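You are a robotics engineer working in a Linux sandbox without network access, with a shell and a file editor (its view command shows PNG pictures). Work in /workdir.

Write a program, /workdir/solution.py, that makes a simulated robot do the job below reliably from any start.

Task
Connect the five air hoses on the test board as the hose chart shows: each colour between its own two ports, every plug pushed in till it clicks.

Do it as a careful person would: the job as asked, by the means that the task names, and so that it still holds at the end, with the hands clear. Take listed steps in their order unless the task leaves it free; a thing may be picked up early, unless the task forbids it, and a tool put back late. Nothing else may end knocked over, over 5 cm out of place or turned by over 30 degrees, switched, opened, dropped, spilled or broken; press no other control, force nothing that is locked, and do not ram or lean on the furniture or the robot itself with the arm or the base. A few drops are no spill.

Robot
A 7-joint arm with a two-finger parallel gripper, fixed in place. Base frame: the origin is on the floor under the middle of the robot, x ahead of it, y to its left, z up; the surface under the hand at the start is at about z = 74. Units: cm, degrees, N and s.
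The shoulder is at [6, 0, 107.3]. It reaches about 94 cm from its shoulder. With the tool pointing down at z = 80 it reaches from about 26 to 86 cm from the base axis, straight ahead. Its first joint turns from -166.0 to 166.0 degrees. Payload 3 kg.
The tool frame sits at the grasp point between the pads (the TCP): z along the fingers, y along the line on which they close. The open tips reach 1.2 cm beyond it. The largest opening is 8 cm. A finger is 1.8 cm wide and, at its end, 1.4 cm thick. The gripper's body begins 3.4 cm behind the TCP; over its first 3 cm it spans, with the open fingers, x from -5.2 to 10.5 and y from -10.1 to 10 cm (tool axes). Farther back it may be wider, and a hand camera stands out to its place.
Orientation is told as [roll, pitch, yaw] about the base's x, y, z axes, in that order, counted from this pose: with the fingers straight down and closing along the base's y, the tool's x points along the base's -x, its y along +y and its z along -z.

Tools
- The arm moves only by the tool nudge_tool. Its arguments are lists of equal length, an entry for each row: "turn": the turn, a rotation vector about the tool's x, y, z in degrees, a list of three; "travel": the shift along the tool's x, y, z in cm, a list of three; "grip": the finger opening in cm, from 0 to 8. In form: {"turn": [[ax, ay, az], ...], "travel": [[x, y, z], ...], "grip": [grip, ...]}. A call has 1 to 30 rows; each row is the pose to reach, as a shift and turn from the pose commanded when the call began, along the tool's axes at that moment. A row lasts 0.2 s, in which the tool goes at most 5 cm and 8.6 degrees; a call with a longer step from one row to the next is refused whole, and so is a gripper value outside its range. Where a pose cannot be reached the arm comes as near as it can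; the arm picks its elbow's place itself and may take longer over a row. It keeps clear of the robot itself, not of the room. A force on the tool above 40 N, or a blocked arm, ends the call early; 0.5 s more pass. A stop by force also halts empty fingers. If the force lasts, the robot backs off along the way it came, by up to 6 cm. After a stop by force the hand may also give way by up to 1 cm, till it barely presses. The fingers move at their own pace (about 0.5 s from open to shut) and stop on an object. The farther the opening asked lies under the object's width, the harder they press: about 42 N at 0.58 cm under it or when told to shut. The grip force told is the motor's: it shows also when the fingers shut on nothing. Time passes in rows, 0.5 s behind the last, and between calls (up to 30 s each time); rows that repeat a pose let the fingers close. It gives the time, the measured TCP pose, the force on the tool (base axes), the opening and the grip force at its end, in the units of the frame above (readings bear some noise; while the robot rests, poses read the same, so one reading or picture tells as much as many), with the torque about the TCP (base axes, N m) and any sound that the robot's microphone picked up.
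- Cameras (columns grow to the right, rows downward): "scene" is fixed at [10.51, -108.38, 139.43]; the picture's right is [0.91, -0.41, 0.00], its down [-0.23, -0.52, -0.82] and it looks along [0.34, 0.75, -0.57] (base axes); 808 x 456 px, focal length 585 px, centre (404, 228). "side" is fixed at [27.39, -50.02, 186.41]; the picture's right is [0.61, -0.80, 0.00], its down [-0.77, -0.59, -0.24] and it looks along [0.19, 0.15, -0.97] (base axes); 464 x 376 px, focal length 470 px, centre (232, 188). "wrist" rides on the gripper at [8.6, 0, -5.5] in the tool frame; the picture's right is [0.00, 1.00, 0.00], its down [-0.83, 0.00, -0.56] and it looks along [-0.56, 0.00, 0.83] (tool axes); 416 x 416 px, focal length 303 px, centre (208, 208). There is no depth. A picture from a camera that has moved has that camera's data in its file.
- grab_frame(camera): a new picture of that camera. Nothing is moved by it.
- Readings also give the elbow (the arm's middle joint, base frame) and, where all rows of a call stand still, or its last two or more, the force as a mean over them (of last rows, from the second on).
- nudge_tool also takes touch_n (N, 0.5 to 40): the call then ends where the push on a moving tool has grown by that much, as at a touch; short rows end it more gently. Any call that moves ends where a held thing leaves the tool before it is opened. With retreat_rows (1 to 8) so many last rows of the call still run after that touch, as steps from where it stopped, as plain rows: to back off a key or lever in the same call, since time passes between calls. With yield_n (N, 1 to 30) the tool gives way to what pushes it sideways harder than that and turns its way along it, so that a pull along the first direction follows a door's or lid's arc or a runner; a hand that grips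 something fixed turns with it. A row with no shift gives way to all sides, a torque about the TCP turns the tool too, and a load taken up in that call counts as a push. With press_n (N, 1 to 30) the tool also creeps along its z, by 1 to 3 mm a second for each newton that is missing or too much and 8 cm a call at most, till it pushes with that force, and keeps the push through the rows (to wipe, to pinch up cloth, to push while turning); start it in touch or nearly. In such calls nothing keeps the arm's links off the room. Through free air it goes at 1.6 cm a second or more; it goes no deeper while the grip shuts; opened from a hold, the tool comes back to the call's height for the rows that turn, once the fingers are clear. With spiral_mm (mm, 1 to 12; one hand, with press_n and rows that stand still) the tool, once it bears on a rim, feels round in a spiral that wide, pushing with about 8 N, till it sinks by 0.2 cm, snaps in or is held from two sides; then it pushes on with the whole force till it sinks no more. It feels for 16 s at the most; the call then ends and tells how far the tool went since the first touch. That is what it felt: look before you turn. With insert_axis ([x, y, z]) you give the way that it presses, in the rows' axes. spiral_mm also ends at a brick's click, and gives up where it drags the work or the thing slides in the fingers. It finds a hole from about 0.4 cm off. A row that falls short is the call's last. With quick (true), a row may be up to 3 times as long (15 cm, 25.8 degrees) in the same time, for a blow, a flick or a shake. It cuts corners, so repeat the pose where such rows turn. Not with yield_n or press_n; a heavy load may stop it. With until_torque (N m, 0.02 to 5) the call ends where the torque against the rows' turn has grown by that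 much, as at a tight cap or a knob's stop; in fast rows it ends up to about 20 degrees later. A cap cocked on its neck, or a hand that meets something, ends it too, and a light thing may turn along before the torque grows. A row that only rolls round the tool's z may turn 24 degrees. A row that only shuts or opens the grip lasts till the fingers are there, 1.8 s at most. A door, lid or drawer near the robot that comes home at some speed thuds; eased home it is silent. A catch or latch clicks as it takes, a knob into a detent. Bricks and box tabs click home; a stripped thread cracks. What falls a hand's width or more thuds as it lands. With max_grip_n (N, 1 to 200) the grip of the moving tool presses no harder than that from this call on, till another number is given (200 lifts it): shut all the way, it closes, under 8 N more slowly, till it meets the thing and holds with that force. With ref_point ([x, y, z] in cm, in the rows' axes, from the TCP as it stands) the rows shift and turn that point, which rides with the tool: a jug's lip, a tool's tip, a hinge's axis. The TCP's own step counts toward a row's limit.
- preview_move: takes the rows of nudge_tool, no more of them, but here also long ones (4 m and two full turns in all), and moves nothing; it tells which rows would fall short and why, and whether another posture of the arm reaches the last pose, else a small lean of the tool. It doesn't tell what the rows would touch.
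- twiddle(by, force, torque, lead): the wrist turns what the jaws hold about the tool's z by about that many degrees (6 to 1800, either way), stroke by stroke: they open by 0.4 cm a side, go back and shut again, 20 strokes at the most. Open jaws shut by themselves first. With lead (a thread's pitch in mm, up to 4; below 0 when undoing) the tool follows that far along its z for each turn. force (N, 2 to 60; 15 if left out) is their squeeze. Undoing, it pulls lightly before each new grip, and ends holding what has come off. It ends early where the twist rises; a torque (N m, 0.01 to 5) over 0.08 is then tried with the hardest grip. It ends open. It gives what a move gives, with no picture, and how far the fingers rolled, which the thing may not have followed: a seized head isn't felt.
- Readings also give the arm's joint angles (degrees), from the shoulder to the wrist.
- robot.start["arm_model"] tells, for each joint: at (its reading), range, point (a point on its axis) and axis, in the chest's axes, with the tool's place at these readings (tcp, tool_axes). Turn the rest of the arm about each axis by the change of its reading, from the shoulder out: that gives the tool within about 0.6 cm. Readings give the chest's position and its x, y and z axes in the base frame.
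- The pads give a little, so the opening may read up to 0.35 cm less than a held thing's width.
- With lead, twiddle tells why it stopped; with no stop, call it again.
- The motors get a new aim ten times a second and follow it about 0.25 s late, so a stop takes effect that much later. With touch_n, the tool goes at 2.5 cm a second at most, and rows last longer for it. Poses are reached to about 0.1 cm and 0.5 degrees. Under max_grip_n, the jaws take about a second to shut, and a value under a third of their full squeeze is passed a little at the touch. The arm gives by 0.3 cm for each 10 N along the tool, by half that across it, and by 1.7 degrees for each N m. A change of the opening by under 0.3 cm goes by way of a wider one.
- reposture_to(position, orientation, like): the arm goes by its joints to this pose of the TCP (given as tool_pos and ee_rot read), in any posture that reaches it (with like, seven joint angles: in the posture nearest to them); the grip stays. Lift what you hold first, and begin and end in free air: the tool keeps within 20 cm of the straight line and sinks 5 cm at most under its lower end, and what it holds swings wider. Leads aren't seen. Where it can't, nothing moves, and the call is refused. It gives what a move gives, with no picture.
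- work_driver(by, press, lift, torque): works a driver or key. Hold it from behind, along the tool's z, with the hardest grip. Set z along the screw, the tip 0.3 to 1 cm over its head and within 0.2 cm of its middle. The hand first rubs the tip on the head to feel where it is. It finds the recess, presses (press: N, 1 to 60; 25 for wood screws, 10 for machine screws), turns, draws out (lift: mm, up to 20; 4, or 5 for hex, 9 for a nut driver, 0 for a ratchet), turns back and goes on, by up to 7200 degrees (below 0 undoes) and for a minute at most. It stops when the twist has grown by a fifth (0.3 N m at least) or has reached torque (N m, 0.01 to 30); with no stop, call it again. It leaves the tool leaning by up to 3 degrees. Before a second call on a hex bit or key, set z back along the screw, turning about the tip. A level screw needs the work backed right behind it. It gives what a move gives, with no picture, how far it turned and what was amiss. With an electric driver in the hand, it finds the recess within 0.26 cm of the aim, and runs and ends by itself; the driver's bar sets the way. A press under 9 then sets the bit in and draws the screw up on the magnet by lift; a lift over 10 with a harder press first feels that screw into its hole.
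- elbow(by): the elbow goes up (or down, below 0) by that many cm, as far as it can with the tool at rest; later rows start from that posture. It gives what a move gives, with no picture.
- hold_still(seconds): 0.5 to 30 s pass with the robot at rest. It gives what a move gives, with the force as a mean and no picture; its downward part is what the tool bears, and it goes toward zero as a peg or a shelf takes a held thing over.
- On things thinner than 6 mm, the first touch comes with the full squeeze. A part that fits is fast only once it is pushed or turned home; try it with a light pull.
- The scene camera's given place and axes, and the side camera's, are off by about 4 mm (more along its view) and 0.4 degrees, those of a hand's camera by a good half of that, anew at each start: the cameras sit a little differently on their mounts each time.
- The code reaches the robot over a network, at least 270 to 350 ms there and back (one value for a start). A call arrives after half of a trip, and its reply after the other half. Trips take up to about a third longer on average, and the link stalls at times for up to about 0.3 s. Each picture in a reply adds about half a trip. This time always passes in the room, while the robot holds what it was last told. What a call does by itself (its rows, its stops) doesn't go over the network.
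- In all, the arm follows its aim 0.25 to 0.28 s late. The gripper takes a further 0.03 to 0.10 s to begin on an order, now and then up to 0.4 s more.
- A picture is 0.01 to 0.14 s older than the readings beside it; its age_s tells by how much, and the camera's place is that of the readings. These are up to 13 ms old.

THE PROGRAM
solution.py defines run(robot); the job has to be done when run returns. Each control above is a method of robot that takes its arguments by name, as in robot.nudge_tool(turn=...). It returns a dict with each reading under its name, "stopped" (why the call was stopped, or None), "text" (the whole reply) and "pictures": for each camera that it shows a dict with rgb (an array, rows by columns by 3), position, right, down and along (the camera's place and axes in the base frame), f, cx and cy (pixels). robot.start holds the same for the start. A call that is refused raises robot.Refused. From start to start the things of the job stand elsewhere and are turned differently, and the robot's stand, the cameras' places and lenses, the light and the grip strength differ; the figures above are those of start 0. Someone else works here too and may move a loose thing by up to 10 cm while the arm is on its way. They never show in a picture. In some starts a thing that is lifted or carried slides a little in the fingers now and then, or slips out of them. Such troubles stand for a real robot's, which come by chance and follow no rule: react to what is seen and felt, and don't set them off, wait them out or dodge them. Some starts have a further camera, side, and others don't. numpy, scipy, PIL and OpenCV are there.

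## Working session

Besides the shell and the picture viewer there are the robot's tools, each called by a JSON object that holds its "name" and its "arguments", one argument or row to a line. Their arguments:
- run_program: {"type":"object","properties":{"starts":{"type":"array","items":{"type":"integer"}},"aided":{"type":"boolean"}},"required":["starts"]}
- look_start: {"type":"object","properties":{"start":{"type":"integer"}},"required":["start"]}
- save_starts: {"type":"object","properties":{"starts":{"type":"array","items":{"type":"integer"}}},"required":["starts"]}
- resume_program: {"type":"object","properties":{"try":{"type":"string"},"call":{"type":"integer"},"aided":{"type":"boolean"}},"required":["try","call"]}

Start 0 reads:
time: 0.0
tool_pos: [33.5, -18.21, 105.29]
ee_rot: [0.0, 0.0, 0.0]
ft_force: [0.4, 0.7, 0.4]
moment: [-0.03, -0.03, -0.02]
gripper_width: 7.99
grip_force: 0.1
joint angles: [-26.5, -39.3, -6.7, 157.5, -4.8, 61.7, -29.4]
elbow: [-6.79, 5.25, 136.92]
chest position: [-0.0, -0.01, 107.31]
chest axes: [[1.0, 0.0, 0.0], [0.0, 1.0, 0.0], [0.0, 0.0, 1.0]]
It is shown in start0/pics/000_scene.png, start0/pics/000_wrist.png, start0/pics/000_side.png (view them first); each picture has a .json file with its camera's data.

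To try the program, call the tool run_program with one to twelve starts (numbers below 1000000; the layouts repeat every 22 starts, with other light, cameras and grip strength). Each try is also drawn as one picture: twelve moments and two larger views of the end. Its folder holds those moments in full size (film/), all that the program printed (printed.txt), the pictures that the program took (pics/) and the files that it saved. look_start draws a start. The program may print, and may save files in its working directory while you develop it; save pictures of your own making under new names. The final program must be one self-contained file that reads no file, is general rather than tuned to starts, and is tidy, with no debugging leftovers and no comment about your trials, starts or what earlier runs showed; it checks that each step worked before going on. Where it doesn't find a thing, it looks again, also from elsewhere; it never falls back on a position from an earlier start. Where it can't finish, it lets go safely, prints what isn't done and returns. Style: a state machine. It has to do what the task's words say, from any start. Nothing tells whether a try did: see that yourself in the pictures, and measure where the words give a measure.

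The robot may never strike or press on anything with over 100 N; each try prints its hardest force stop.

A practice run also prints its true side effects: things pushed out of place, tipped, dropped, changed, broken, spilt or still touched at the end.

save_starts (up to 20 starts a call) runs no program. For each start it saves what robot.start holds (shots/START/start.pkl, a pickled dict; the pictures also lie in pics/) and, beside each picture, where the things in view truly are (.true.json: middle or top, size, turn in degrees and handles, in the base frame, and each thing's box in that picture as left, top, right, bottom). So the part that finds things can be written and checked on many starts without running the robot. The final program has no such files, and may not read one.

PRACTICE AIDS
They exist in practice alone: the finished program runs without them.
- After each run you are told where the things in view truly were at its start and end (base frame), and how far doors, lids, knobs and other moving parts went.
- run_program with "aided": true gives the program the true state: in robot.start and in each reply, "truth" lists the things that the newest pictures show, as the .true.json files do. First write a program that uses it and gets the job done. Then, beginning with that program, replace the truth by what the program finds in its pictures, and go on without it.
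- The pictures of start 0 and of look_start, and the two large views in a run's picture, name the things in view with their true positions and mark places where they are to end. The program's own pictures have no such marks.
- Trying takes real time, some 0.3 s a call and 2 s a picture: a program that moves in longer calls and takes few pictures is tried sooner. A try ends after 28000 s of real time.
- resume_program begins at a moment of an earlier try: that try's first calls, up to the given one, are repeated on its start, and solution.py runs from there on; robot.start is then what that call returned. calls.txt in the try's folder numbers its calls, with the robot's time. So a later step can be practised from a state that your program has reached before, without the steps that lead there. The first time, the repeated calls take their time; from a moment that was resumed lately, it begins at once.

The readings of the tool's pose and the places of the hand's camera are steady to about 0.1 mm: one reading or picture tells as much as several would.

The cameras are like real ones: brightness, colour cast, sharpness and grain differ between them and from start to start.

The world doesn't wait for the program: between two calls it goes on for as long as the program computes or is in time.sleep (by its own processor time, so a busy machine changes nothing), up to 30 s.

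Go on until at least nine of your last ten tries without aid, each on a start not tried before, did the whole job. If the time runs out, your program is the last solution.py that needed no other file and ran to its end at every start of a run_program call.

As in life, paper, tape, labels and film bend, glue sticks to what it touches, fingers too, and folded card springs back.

```bash
cd /workdir; ls -laR . | head -50; cat start0/pics/*.json; nproc; free -g; python3 -c "import cv2, scipy, numpy; print(cv2.__version__, scipy.__version__, numpy.__version__)"
```

```text
.:
total 16
drwxr-xr-x  4 agent agent 4096 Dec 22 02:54 .
drwxr-xr-x 22 root  root  4096 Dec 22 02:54 ..
drwxr-xr-x  2 agent agent 4096 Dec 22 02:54 pics
drwxr-xr-x  3 agent agent 4096 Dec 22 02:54 start0

./pics:
total 8
drwxr-xr-x 2 agent agent 4096 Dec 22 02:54 .
drwxr-xr-x 4 agent agent 4096 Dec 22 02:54 ..

./start0:
total 12
drwxr-xr-x 3 agent agent 4096 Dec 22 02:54 .
drwxr-xr-x 4 agent agent 4096 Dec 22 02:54 ..
drwxr-xr-x 2 agent agent 4096 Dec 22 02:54 pics

./start0/pics:
total 1040
drwxr-xr-x 2 agent agent   4096 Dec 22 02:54 .
drwxr-xr-x 3 agent agent   4096 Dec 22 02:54 ..
-rw-r--r-- 1 agent agent    196 Jan  1  1970 000_scene.json
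-rw-r--r-- 1 agent agent 509312 Jan  1  1970 000_scene.png
-rw-r--r-- 1 agent agent    197 Jan  1  1970 000_side.json
-rw-r--r-- 1 agent agent 273718 Jan  1  1970 000_side.png
-rw-r--r-- 1 agent agent    192 Jan  1  1970 000_wrist.json
-rw-r--r-- 1 agent agent 255716 Jan  1  1970 000_wrist.png
{"position": [10.51, -108.38, 139.43], "right": [0.9121, -0.41, 0.0], "down": [-0.2343, -0.5212, -0.8207], "along": [0.3365, 0.7485, -0.5714], "f": 585.4, "cx": 404.0, "cy": 228.0, "age_s": 0.048}{"position": [27.39, -50.02, 186.41], "right": [0.6056, -0.7957, 0.0], "down": [-0.7724, -0.5879, -0.2403], "along": [0.1912, 0.1455, -0.9707], "f": 470.0, "cx": 232.0, "cy": 188.0, "age_s": 0.023}{"position": [24.98, -18.19, 110.69], "right": [-0.0001, 1.0, -0.0001], "down": [0.8263, 0.0001, 0.5632], "along": [0.5632, 0.0, -0.8263], "f": 302.7, "cx": 208.0, "cy": 208.0, "age_s": 0.026}2
               total        used        free      shared  buff/cache   available
Mem:               3           0           3           0           0           3
Swap:              0           0           0
4.12.0 1.16.1 2.3.5
```

View /workdir/start0/pics/000_scene.png

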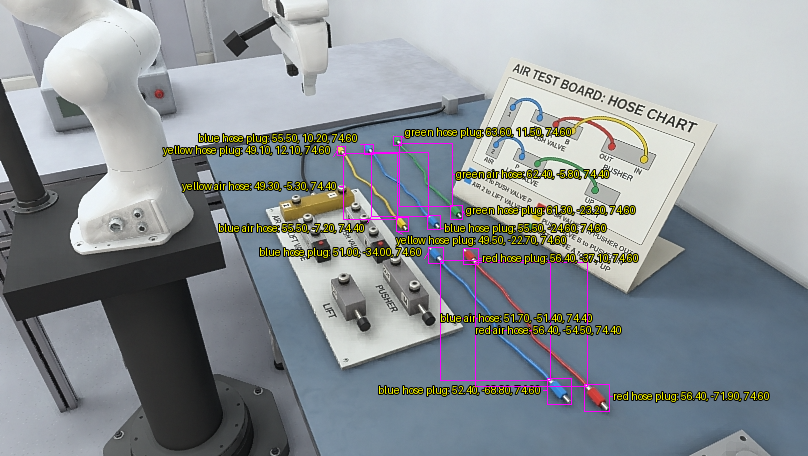

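View /workdir/start0/pics/000_wrist.png

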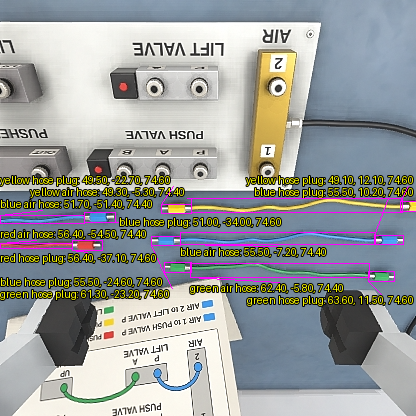

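View /workdir/start0/pics/000_side.png

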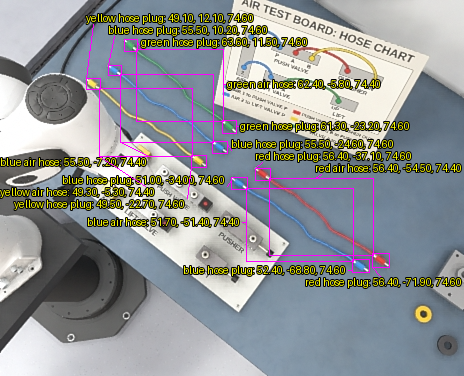

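{"name": "save_starts", "arguments": {
  "starts": [0,1,2,3,4,5,6,7,8,9,10,11,12,13,14,15,16,17,18,19]
}}

```text
shots/0: start.pkl, pics/000_scene.true.json, pics/000_wrist.true.json, pics/000_side.true.json
shots/1: start.pkl, pics/000_scene.true.json, pics/000_wrist.true.json, pics/000_side.true.json
shots/2: start.pkl, pics/000_scene.true.json, pics/000_wrist.true.json, pics/000_side.true.json
shots/3: start.pkl, pics/000_scene.true.json, pics/000_wrist.true.json, pics/000_side.true.json
shots/4: start.pkl, pics/000_scene.true.json, pics/000_wrist.true.json, pics/000_side.true.json
shots/5: start.pkl, pics/000_scene.true.json, pics/000_wrist.true.json, pics/000_side.true.json
shots/6: start.pkl, pics/000_scene.true.json, pics/000_wrist.true.json, pics/000_side.true.json
shots/7: start.pkl, pics/000_scene.true.json, pics/000_wrist.true.json, pics/000_side.true.json
shots/8: start.pkl, pics/000_scene.true.json, pics/000_wrist.true.json, pics/000_side.true.json
shots/9: start.pkl, pics/000_scene.true.json, pics/000_wrist.true.json, pics/000_side.true.json
shots/10: start.pkl, pics/000_scene.true.json, pics/000_wrist.true.json, pics/000_side.true.json
shots/11: start.pkl, pics/000_scene.true.json, pics/000_wrist.true.json, pics/000_side.true.json
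shots/12: start.pkl, pics/000_scene.true.json, pics/000_wrist.true.json, pics/000_side.true.json
shots/13: start.pkl, pics/000_scene.true.json, pics/000_wrist.true.json, pics/000_side.true.json
shots/14: start.pkl, pics/000_scene.true.json, pics/000_wrist.true.json, pics/000_side.true.json
shots/15: start.pkl, pics/000_scene.true.json, pics/000_wrist.true.json, pics/000_side.true.json
shots/16: start.pkl, pics/000_scene.true.json, pics/000_wrist.true.json, pics/000_side.true.json
shots/17: start.pkl, pics/000_scene.true.json, pics/000_wrist.true.json, pics/000_side.true.json
shots/18: start.pkl, pics/000_scene.true.json, pics/000_wrist.true.json, pics/000_side.true.json
shots/19: start.pkl, pics/000_scene.true.json, pics/000_wrist.true.json, pics/000_side.true.json
```

{"name": "save_starts", "arguments": {
  "starts": [20,21,22,23,24,25,26,27,28,29,30,31,32,33,34,35,36,37,38,39]
}}

```text
shots/20: start.pkl, pics/000_scene.true.json, pics/000_wrist.true.json, pics/000_side.true.json
shots/21: start.pkl, pics/000_scene.true.json, pics/000_wrist.true.json, pics/000_side.true.json
shots/22: start.pkl, pics/000_scene.true.json, pics/000_wrist.true.json, pics/000_side.true.json
shots/23: start.pkl, pics/000_scene.true.json, pics/000_wrist.true.json, pics/000_side.true.json
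shots/24: start.pkl, pics/000_scene.true.json, pics/000_wrist.true.json, pics/000_side.true.json
shots/25: start.pkl, pics/000_scene.true.json, pics/000_wrist.true.json, pics/000_side.true.json
shots/26: start.pkl, pics/000_scene.true.json, pics/000_wrist.true.json, pics/000_side.true.json
shots/27: start.pkl, pics/000_scene.true.json, pics/000_wrist.true.json, pics/000_side.true.json
shots/28: start.pkl, pics/000_scene.true.json, pics/000_wrist.true.json, pics/000_side.true.json
shots/29: start.pkl, pics/000_scene.true.json, pics/000_wrist.true.json, pics/000_side.true.json
shots/30: start.pkl, pics/000_scene.true.json, pics/000_wrist.true.json, pics/000_side.true.json
shots/31: start.pkl, pics/000_scene.true.json, pics/000_wrist.true.json, pics/000_side.true.json
shots/32: start.pkl, pics/000_scene.true.json, pics/000_wrist.true.json, pics/000_side.true.json
shots/33: start.pkl, pics/000_scene.true.json, pics/000_wrist.true.json, pics/000_side.true.json
shots/34: start.pkl, pics/000_scene.true.json, pics/000_wrist.true.json, pics/000_side.true.json
shots/35: start.pkl, pics/000_scene.true.json, pics/000_wrist.true.json, pics/000_side.true.json
shots/36: start.pkl, pics/000_scene.true.json, pics/000_wrist.true.json, pics/000_side.true.json
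shots/37: start.pkl, pics/000_scene.true.json, pics/000_wrist.true.json, pics/000_side.true.json
shots/38: start.pkl, pics/000_scene.true.json, pics/000_wrist.true.json, pics/000_side.true.json
shots/39: start.pkl, pics/000_scene.true.json, pics/000_wrist.true.json, pics/000_side.true.json
```

```bash
cd /workdir; ls shots/0/pics; cat shots/0/pics/000_scene.true.json; echo; python3 -c "
import pickle
d=pickle.load(open('shots/0/start.pkl','rb'))
for k,v in d.items():
    if k=='pictures':
        for c,p in v.items(): print(c,{a:(b if a!='rgb' else b.shape) for a,b in p.items()})
    else: print(k,v)
"
```

```text
000_scene.json
000_scene.png
000_scene.true.json
000_side.json
000_side.png
000_side.true.json
000_wrist.json
000_wrist.png
000_wrist.true.json
{"time_s": 0.0, "things": [{"name": "blue air hose", "centre": [51.7, -51.4, 74.4], "corners": [[51.1, -36.1, 74.6], [51.1, -36.1, 74.6], [52.3, -66.7, 74.6], [52.3, -66.7, 74.6]], "top_z": 74.6, "box": [440, 260, 550, 380]}, {"name": "blue hose plug", "centre": [51.0, -34.0, 74.6], "size": [1.5, 1.3, 4.4], "yaw": 2.0, "tilt": 90, "foot_top_z": [73.7, 75.6], "box": [428, 247, 443, 263]}, {"name": "blue hose plug", "centre": [52.4, -68.8, 74.6], "size": [1.5, 1.3, 4.4], "yaw": 2.0, "tilt": 90, "foot_top_z": [73.7, 75.6], "box": [547, 378, 571, 404]}, {"name": "blue air hose", "centre": [55.5, -7.2, 74.4], "corners": [[55.5, 8.1, 74.6], [55.5, 8.1, 74.6], [55.5, -22.5, 74.6], [55.5, -22.5, 74.6]], "top_z": 74.6, "box": [371, 152, 428, 216]}, {"name": "blue hose plug", "centre": [55.5, 10.2, 74.6], "size": [1.5, 1.3, 4.4], "yaw": 0.0, "tilt": 90, "foot_top_z": [73.7, 75.6], "box": [364, 144, 373, 154]}, {"name": "blue hose plug", "centre": [55.5, -24.6, 74.6], "size": [1.5, 1.3, 4.4], "yaw": 0.0, "tilt": 90, "foot_top_z":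 [73.7, 75.6], "box": [427, 215, 440, 229]}, {"name": "red air hose", "centre": [56.4, -54.5, 74.4], "corners": [[56.4, -39.2, 74.6], [56.4, -69.8, 74.6], [56.4, -69.8, 74.6], [56.4, -39.2, 74.6]], "top_z": 74.6, "box": [475, 262, 587, 386]}, {"name": "red hose plug", "centre": [56.4, -37.1, 74.6], "size": [1.5, 1.3, 4.4], "yaw": 0.0, "tilt": 90, "foot_top_z": [73.7, 75.6], "box": [463, 248, 478, 264]}, {"name": "red hose plug", "centre": [56.4, -71.9, 74.6], "size": [1.5, 1.3, 4.4], "yaw": 0.0, "tilt": 90, "foot_top_z": [73.7, 75.6], "box": [584, 384, 609, 411]}, {"name": "yellow air hose", "centre": [49.3, -5.3, 74.4], "corners": [[49.2, 10.0, 74.6], [49.2, 10.0, 74.6], [49.5, -20.6, 74.6], [49.5, -20.6, 74.6]], "top_z": 74.6, "box": [343, 153, 397, 219]}, {"name": "yellow hose plug", "centre": [49.1, 12.1, 74.6], "size": [1.5, 1.3, 4.4], "yaw": 1.0, "tilt": 90, "foot_top_z": [73.7, 75.6], "box": [337, 146, 345, 155]}, {"name": "yellow hose plug", "centre": [49.5, -22.7, 74.6], "size": [1.5, 1.3, 4.4], "yaw": 1.0, "tilt": 90, "foot_top_z": [73.7, 75.6], "box": [396, 217, 408, 231]}, {"name": "green air hose", "centre": [62.4, -5.8, 74.4], "corners": [[63.4, 9.4, 74.6], [61.4, -21.1, 74.6], [61.4, -21.1, 74.6], [63.4, 9.4, 74.6]], "top_z": 74.6, "box": [399, 143, 452, 206]}, {"name": "green hose plug", "centre": [63.6, 11.5, 74.6], "size": [1.5, 1.3, 4.4], "yaw": -4.0, "tilt": 90, "foot_top_z": [73.7, 75.6], "box": [393, 136, 401, 145]}, {"name": "green hose plug", "centre": [61.3, -23.2, 74.6], "size": [1.5, 1.3, 4.4], "yaw": -4.0, "tilt": 90, "foot_top_z": [73.7, 75.6], "box": [450, 205, 462, 219]}]}
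stopped None
text time: 0.0
tool_pos: [33.5, -18.21, 105.29]
ee_rot: [0.0, 0.0, 0.0]
ft_force: [0.4, 0.7, 0.4]
moment: [-0.03, -0.03, -0.02]
gripper_width: 7.99
grip_force: 0.1
joint angles: [-26.5, -39.3, -6.7, 157.5, -4.8, 61.7, -29.4]
elbow: [-6.79, 5.25, 136.92]
chest position: [-0.0, -0.01, 107.31]
chest axes: [[1.0, 0.0, 0.0], [0.0, 1.0, 0.0], [0.0, 0.0, 1.0]]
time 0.0
tool_pos [33.5, -18.21, 105.29]
ee_rot [0.0, 0.0, 0.0]
ft_force [0.4, 0.7, 0.4]
moment [-0.03, -0.03, -0.02]
gripper_width 7.99
grip_force 0.1
joint angles [-26.5, -39.3, -6.7, 157.5, -4.8, 61.7, -29.4]
elbow [-6.79, 5.25, 136.92]
chest position [-0.0, -0.01, 107.31]
chest axes [[1.0, 0.0, 0.0], [0.0, 1.0, 0.0], [0.0, 0.0, 1.0]]
scene {'position': array([  10.51, -108.38,  139.43]), 'right': array([ 0.9121, -0.41  ,  0.    ]), 'down': array([-0.2343, -0.5212, -0.8207]), 'along': array([ 0.3365,  0.7485, -0.5714]), 'f': 585.4, 'cx': 404.0, 'cy': 228.0, 'age_s': 0.048, 'rgb': (456, 808, 3)}
wrist {'position': array([ 24.98, -18.19, 110.69]), 'right': array([-1.e-04,  1.e+00, -1.e-04]), 'down': array([8.263e-01, 1.000e-04, 5.632e-01]), 'along': array([ 0.5632,  0.    , -0.8263]), 'f': 302.7, 'cx': 208.0, 'cy': 208.0, 'age_s': 0.026, 'rgb': (416, 416, 3)}
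side {'position': array([ 27.39, -50.02, 186.41]), 'right': array([ 0.6056, -0.7957,  0.    ]), 'down': array([-0.7724, -0.5879, -0.2403]), 'along': array([ 0.1912,  0.1455, -0.9707]), 'f': 470.0, 'cx': 232.0, 'cy': 188.0, 'age_s': 0.023, 'rgb': (376, 464, 3)}
arm_model {'at': [-26.48, -39.31, -6.74, 157.49, -4.84, 61.73, -29.4], 'range': [[-164.0, 164.0], [-99.0, 99.0], [-164.0, 164.0], [6.0, 174.0], [-164.0, 164.0], [-33.0, 179.0], [-209.0, 119.0]], 'point': [[6.0, 0.0, 0.0], [6.0, 0.0, 0.0], [-11.92, 8.93, 24.45], [-6.68, 5.23, 29.64], [25.83, -13.89, 18.69], [25.83, -13.89, 18.69], [33.5, -18.21, 7.98]], 'axis': [[0.0, 0.0, 1.0], [0.4458, 0.8951, 0.0], [-0.5671, 0.2825, 0.7737], [0.524, 0.8484, 0.0744], [0.7672, -0.4323, -0.4738], [0.4909, 0.8712, 0.0], [-0.0002, 0.0001, -1.0]], 'slides': [False, False, False, False, False, False, False], 'tcp': [33.5, -18.21, -2.02], 'tool_axes': [[-1.0, 0.0, 0.0002], [0.0, 1.0, 0.0001], [-0.0002, 0.0001, -1.0]]}
```

```bash
cd /workdir; mkdir -p dev v; cat > dev/sheet.py <<'E'
import pickle, numpy as np, cv2, sys
def load(s): return pickle.load(open(f'/workdir/shots/{s}/start.pkl','rb'))
if __name__=='__main__':
  for g in range(0,24,6):
    ims=[]
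    for s in range(g,g+6):
        d=load(s); im=d['pictures']['scene']['rgb'].copy()
        cv2.putText(im,str(s),(5,25),0,0.9,(255,0,0),2)
        ims.append(cv2.resize(im,(808,456)))
    rows=[np.hstack(ims[i:i+2]) for i in range(0,6,2)]
    cv2.imwrite(f'/workdir/v/scene_{g}.png',np.vstack(rows)[...,::-1])
  for s in range(40):
    d=load(s); print(s,d['tool_pos'],d['ee_rot'],d['chest position'],{c:(p['rgb'].shape[:2],round(p['f']),np.round(p['position']).tolist()) for c,p in d['pictures'].items()})
E
python3 dev/sheet.py
```

```text
0 [33.5, -18.21, 105.29] [0.0, 0.0, 0.0] [-0.0, -0.01, 107.31] {'scene': ((456, 808), 585, [11.0, -108.0, 139.0]), 'wrist': ((416, 416), 303, [25.0, -18.0, 111.0]), 'side': ((376, 464), 470, [27.0, -50.0, 186.0])}
1 [52.7, 0.99, 109.73] [0.0, 0.0, 0.0] [0.01, 0.02, 107.3] {'scene': ((456, 808), 626, [-86.0, 100.0, 184.0]), 'wrist': ((416, 416), 303, [44.0, 1.0, 115.0]), 'side': ((376, 464), 472, [11.0, 23.0, 182.0])}
2 [51.2, 19.12, 110.11] [0.0, 0.0, 0.0] [-0.01, 0.01, 107.3] {'scene': ((456, 808), 533, [-8.0, -85.0, 141.0]), 'wrist': ((416, 416), 303, [43.0, 19.0, 115.0]), 'side': ((376, 464), 464, [7.0, -29.0, 182.0])}
3 [49.24, 8.42, 106.64] [0.0, 0.0, 0.0] [-0.01, 0.01, 107.3] {'scene': ((456, 808), 626, [-52.0, 77.0, 118.0]), 'wrist': ((416, 416), 303, [41.0, 8.0, 112.0]), 'side': ((376, 464), 510, [6.0, 22.0, 183.0])}
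4 [48.71, -0.81, 104.85] [0.0, 0.0, 0.0] [0.01, -0.01, 107.29] {'scene': ((456, 808), 521, [-16.0, 59.0, 153.0]), 'wrist': ((416, 416), 303, [40.0, -1.0, 110.0]), 'side': ((376, 464), 489, [49.0, 2.0, 194.0])}
5 [-0.9, 42.44, 104.02] [0.0, 0.0, 0.0] [-0.0, -0.02, 107.3] {'scene': ((456, 808), 626, [109.0, -27.0, 155.0]), 'wrist': ((416, 416), 303, [-10.0, 42.0, 109.0]), 'side': ((376, 464), 489, [51.0, 23.0, 180.0])}
6 [53.54, -6.77, 103.32] [0.0, 0.0, 0.0] [0.0, -0.0, 107.3] {'scene': ((456, 808), 536, [-18.0, 44.0, 164.0]), 'wrist': ((416, 416), 303, [45.0, -7.0, 109.0]), 'side': ((376, 464), 516, [14.0, 11.0, 219.0])}
7 [46.44, 18.96, 110.78] [0.0, 0.0, 0.0] [0.0, 0.0, 107.3] {'scene': ((456, 808), 626, [1.0, -108.0, 185.0]), 'wrist': ((416, 416), 303, [38.0, 19.0, 116.0]), 'side': ((376, 464), 516, [7.0, -32.0, 221.0])}
8 [-10.72, 47.31, 108.32] [0.0, 0.0, 0.0] [0.0, 0.0, 107.3] {'scene': ((456, 808), 465, [88.0, 10.0, 171.0]), 'wrist': ((416, 416), 303, [-19.0, 47.0, 114.0]), 'side': ((376, 464), 475, [16.0, 14.0, 189.0])}
9 [19.21, 47.19, 107.73] [0.0, 0.0, 0.0] [0.01, -0.0, 107.29] {'scene': ((456, 808), 568, [61.0, -18.0, 172.0]), 'wrist': ((416, 416), 303, [11.0, 47.0, 113.0]), 'side': ((376, 464), 339, [42.0, 41.0, 190.0])}
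10 [45.36, 29.77, 108.55] [0.0, 0.0, 0.0] [0.0, 0.01, 107.3] {'scene': ((456, 808), 506, [104.0, 24.0, 159.0]), 'wrist': ((416, 416), 303, [37.0, 30.0, 114.0]), 'side': ((376, 464), 481, [23.0, 24.0, 191.0])}
11 [36.28, -41.56, 102.82] [0.0, 0.0, 0.0] [-0.01, -0.0, 107.3] {'scene': ((456, 808), 626, [4.0, 28.0, 165.0]), 'wrist': ((416, 416), 303, [28.0, -42.0, 108.0]), 'side': ((376, 464), 443, [73.0, -25.0, 185.0])}
12 [35.1, 43.61, 105.42] [0.0, 0.0, 0.0] [0.0, 0.0, 107.3] {'scene': ((456, 808), 496, [63.0, -36.0, 163.0]), 'wrist': ((416, 416), 303, [27.0, 44.0, 111.0]), 'side': ((376, 464), 368, [66.0, 19.0, 185.0])}
13 [20.85, -38.25, 102.64] [0.0, 0.0, 0.0] [-0.0, 0.01, 107.3] {'scene': ((456, 808), 626, [8.0, 81.0, 163.0]), 'wrist': ((416, 416), 303, [12.0, -38.0, 108.0]), 'side': ((376, 464), 494, [24.0, -10.0, 186.0])}
14 [-18.82, 49.52, 105.69] [0.0, 0.0, 0.0] [0.0, -0.01, 107.31] {'scene': ((456, 808), 621, [122.0, -2.0, 174.0]), 'wrist': ((416, 416), 303, [-27.0, 50.0, 111.0]), 'side': ((376, 464), 516, [39.0, 6.0, 219.0])}
15 [43.78, 24.25, 110.39] [0.0, 0.0, 0.0] [-0.0, 0.0, 107.29] {'scene': ((456, 808), 626, [98.0, -1.0, 140.0]), 'wrist': ((416, 416), 303, [35.0, 24.0, 116.0]), 'side': ((376, 464), 516, [1.0, 21.0, 183.0])}
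16 [28.84, -45.52, 110.2] [0.0, 0.0, 0.0] [0.0, 0.0, 107.29] {'scene': ((456, 808), 473, [27.0, -108.0, 153.0]), 'wrist': ((416, 416), 303, [20.0, -45.0, 116.0]), 'side': ((376, 464), 423, [57.0, -26.0, 187.0])}
17 [44.55, 6.3, 106.13] [0.0, 0.0, 0.0] [-0.01, 0.01, 107.3] {'scene': ((456, 808), 626, [-58.0, 72.0, 165.0]), 'wrist': ((416, 416), 303, [36.0, 6.0, 111.0]), 'side': ((376, 464), 516, [-2.0, 36.0, 218.0])}
18 [19.45, 42.8, 104.85] [0.0, 0.0, 0.0] [0.01, -0.01, 107.31] {'scene': ((456, 808), 626, [91.0, -2.0, 145.0]), 'wrist': ((416, 416), 303, [11.0, 43.0, 110.0]), 'side': ((376, 464), 516, [51.0, 85.0, 217.0])}
19 [-3.06, 40.94, 105.12] [0.0, 0.0, 0.0] [0.01, -0.0, 107.32] {'scene': ((456, 808), 560, [93.0, 15.0, 147.0]), 'wrist': ((416, 416), 303, [-12.0, 41.0, 110.0]), 'side': ((376, 464), 458, [29.0, 30.0, 183.0])}
20 [46.24, 31.4, 102.63] [0.0, 0.0, 0.0] [0.02, 0.02, 107.3] {'scene': ((456, 808), 498, [-59.0, 31.0, 146.0]), 'wrist': ((416, 416), 303, [38.0, 31.0, 108.0]), 'side': ((376, 464), 457, [18.0, 25.0, 188.0])}
21 [18.03, 38.73, 108.06] [0.0, 0.0, 0.0] [-0.0, 0.01, 107.3] {'scene': ((456, 808), 496, [66.0, -21.0, 169.0]), 'wrist': ((416, 416), 303, [9.0, 39.0, 113.0]), 'side': ((376, 464), 376, [33.0, 41.0, 190.0])}
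22 [45.47, -16.89, 105.82] [0.0, 0.0, 0.0] [-0.02, 0.01, 107.31] {'scene': ((456, 808), 474, [38.0, -96.0, 163.0]), 'wrist': ((416, 416), 303, [37.0, -17.0, 111.0]), 'side': ((376, 464), 508, [45.0, -54.0, 223.0])}
23 [51.93, 5.84, 106.45] [0.0, 0.0, 0.0] [-0.01, 0.0, 107.3] {'scene': ((456, 808), 626, [12.0, -70.0, 164.0]), 'wrist': ((416, 416), 303, [43.0, 6.0, 112.0]), 'side': ((376, 464), 455, [15.0, 38.0, 184.0])}
24 [42.5, -6.95, 104.0] [0.0, 0.0, 0.0] [-0.01, 0.0, 107.3] {'scene': ((456, 808), 626, [-29.0, -81.0, 184.0]), 'wrist': ((416, 416), 303, [34.0, -7.0, 109.0]), 'side': ((376, 464), 371, [56.0, -50.0, 183.0])}
25 [38.22, 29.89, 109.38] [0.0, 0.0, 0.0] [-0.0, 0.0, 107.29] {'scene': ((456, 808), 626, [-50.0, 81.0, 116.0]), 'wrist': ((416, 416), 303, [30.0, 30.0, 115.0]), 'side': ((376, 464), 439, [35.0, 59.0, 222.0])}
26 [31.01, 41.33, 110.48] [0.0, 0.0, 0.0] [0.0, 0.0, 107.28] {'scene': ((456, 808), 626, [90.0, -86.0, 176.0]), 'wrist': ((416, 416), 303, [22.0, 41.0, 116.0]), 'side': ((376, 464), 492, [38.0, -20.0, 187.0])}
27 [-6.91, 36.79, 102.69] [0.0, 0.0, 0.0] [-0.01, 0.0, 107.29] {'scene': ((456, 808), 614, [71.0, 3.0, 161.0]), 'wrist': ((416, 416), 303, [-15.0, 37.0, 108.0]), 'side': ((376, 464), 471, [18.0, 20.0, 184.0])}
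28 [20.06, 37.19, 110.57] [0.0, 0.0, 0.0] [-0.0, -0.0, 107.3] {'scene': ((456, 808), 626, [44.0, -49.0, 151.0]), 'wrist': ((416, 416), 303, [12.0, 37.0, 116.0]), 'side': ((376, 464), 490, [29.0, 5.0, 185.0])}
29 [50.97, 16.88, 102.74] [0.0, 0.0, 0.0] [0.01, 0.02, 107.31] {'scene': ((456, 808), 626, [-10.0, -99.0, 188.0]), 'wrist': ((416, 416), 303, [42.0, 17.0, 108.0]), 'side': ((376, 464), 487, [6.0, -14.0, 185.0])}
30 [31.97, 34.56, 110.25] [0.0, 0.0, 0.0] [0.01, 0.0, 107.3] {'scene': ((456, 808), 626, [122.0, -19.0, 175.0]), 'wrist': ((416, 416), 303, [23.0, 35.0, 116.0]), 'side': ((376, 464), 375, [31.0, 51.0, 194.0])}
31 [39.46, 11.29, 106.37] [0.0, 0.0, 0.0] [0.0, -0.01, 107.3] {'scene': ((456, 808), 626, [-42.0, 24.0, 150.0]), 'wrist': ((416, 416), 303, [31.0, 11.0, 112.0]), 'side': ((376, 464), 511, [43.0, 3.0, 185.0])}
32 [41.1, 27.89, 104.09] [0.0, 0.0, 0.0] [-0.01, -0.0, 107.31] {'scene': ((456, 808), 526, [108.0, 19.0, 153.0]), 'wrist': ((416, 416), 303, [33.0, 28.0, 109.0]), 'side': ((376, 464), 515, [0.0, 23.0, 186.0])}
33 [28.8, -44.47, 100.66] [0.0, 0.0, 0.0] [-0.02, -0.0, 107.31] {'scene': ((456, 808), 466, [66.0, -79.0, 170.0]), 'wrist': ((416, 416), 303, [20.0, -44.0, 106.0]), 'side': ((376, 464), 487, [17.0, -16.0, 186.0])}
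34 [35.94, 32.58, 103.95] [0.0, 0.0, 0.0] [0.01, -0.02, 107.3] {'scene': ((456, 808), 626, [-38.0, 54.0, 118.0]), 'wrist': ((416, 416), 303, [27.0, 33.0, 109.0]), 'side': ((376, 464), 395, [59.0, -7.0, 181.0])}
35 [16.84, -39.66, 103.93] [0.0, 0.0, 0.0] [-0.02, -0.0, 107.29] {'scene': ((456, 808), 626, [7.0, 63.0, 110.0]), 'wrist': ((416, 416), 303, [8.0, -40.0, 109.0]), 'side': ((376, 464), 516, [27.0, -8.0, 186.0])}
36 [40.03, 33.99, 109.05] [0.0, 0.0, 0.0] [-0.01, 0.01, 107.29] {'scene': ((456, 808), 482, [-38.0, 30.0, 163.0]), 'wrist': ((416, 416), 303, [31.0, 34.0, 114.0]), 'side': ((376, 464), 401, [60.0, 58.0, 185.0])}
37 [-7.44, 38.91, 110.08] [0.0, 0.0, 0.0] [-0.0, -0.01, 107.32] {'scene': ((456, 808), 603, [74.0, -5.0, 162.0]), 'wrist': ((416, 416), 303, [-16.0, 39.0, 115.0]), 'side': ((376, 464), 458, [23.0, 23.0, 187.0])}
38 [49.41, 8.02, 109.67] [0.0, 0.0, 0.0] [0.01, 0.01, 107.32] {'scene': ((456, 808), 462, [3.0, -102.0, 151.0]), 'wrist': ((416, 416), 303, [41.0, 8.0, 115.0]), 'side': ((376, 464), 507, [17.0, -44.0, 186.0])}
39 [22.88, 37.36, 109.75] [0.0, 0.0, 0.0] [-0.0, -0.0, 107.29] {'scene': ((456, 808), 626, [37.0, -37.0, 168.0]), 'wrist': ((416, 416), 303, [14.0, 37.0, 115.0]), 'side': ((376, 464), 433, [79.0, 45.0, 185.0])}
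```

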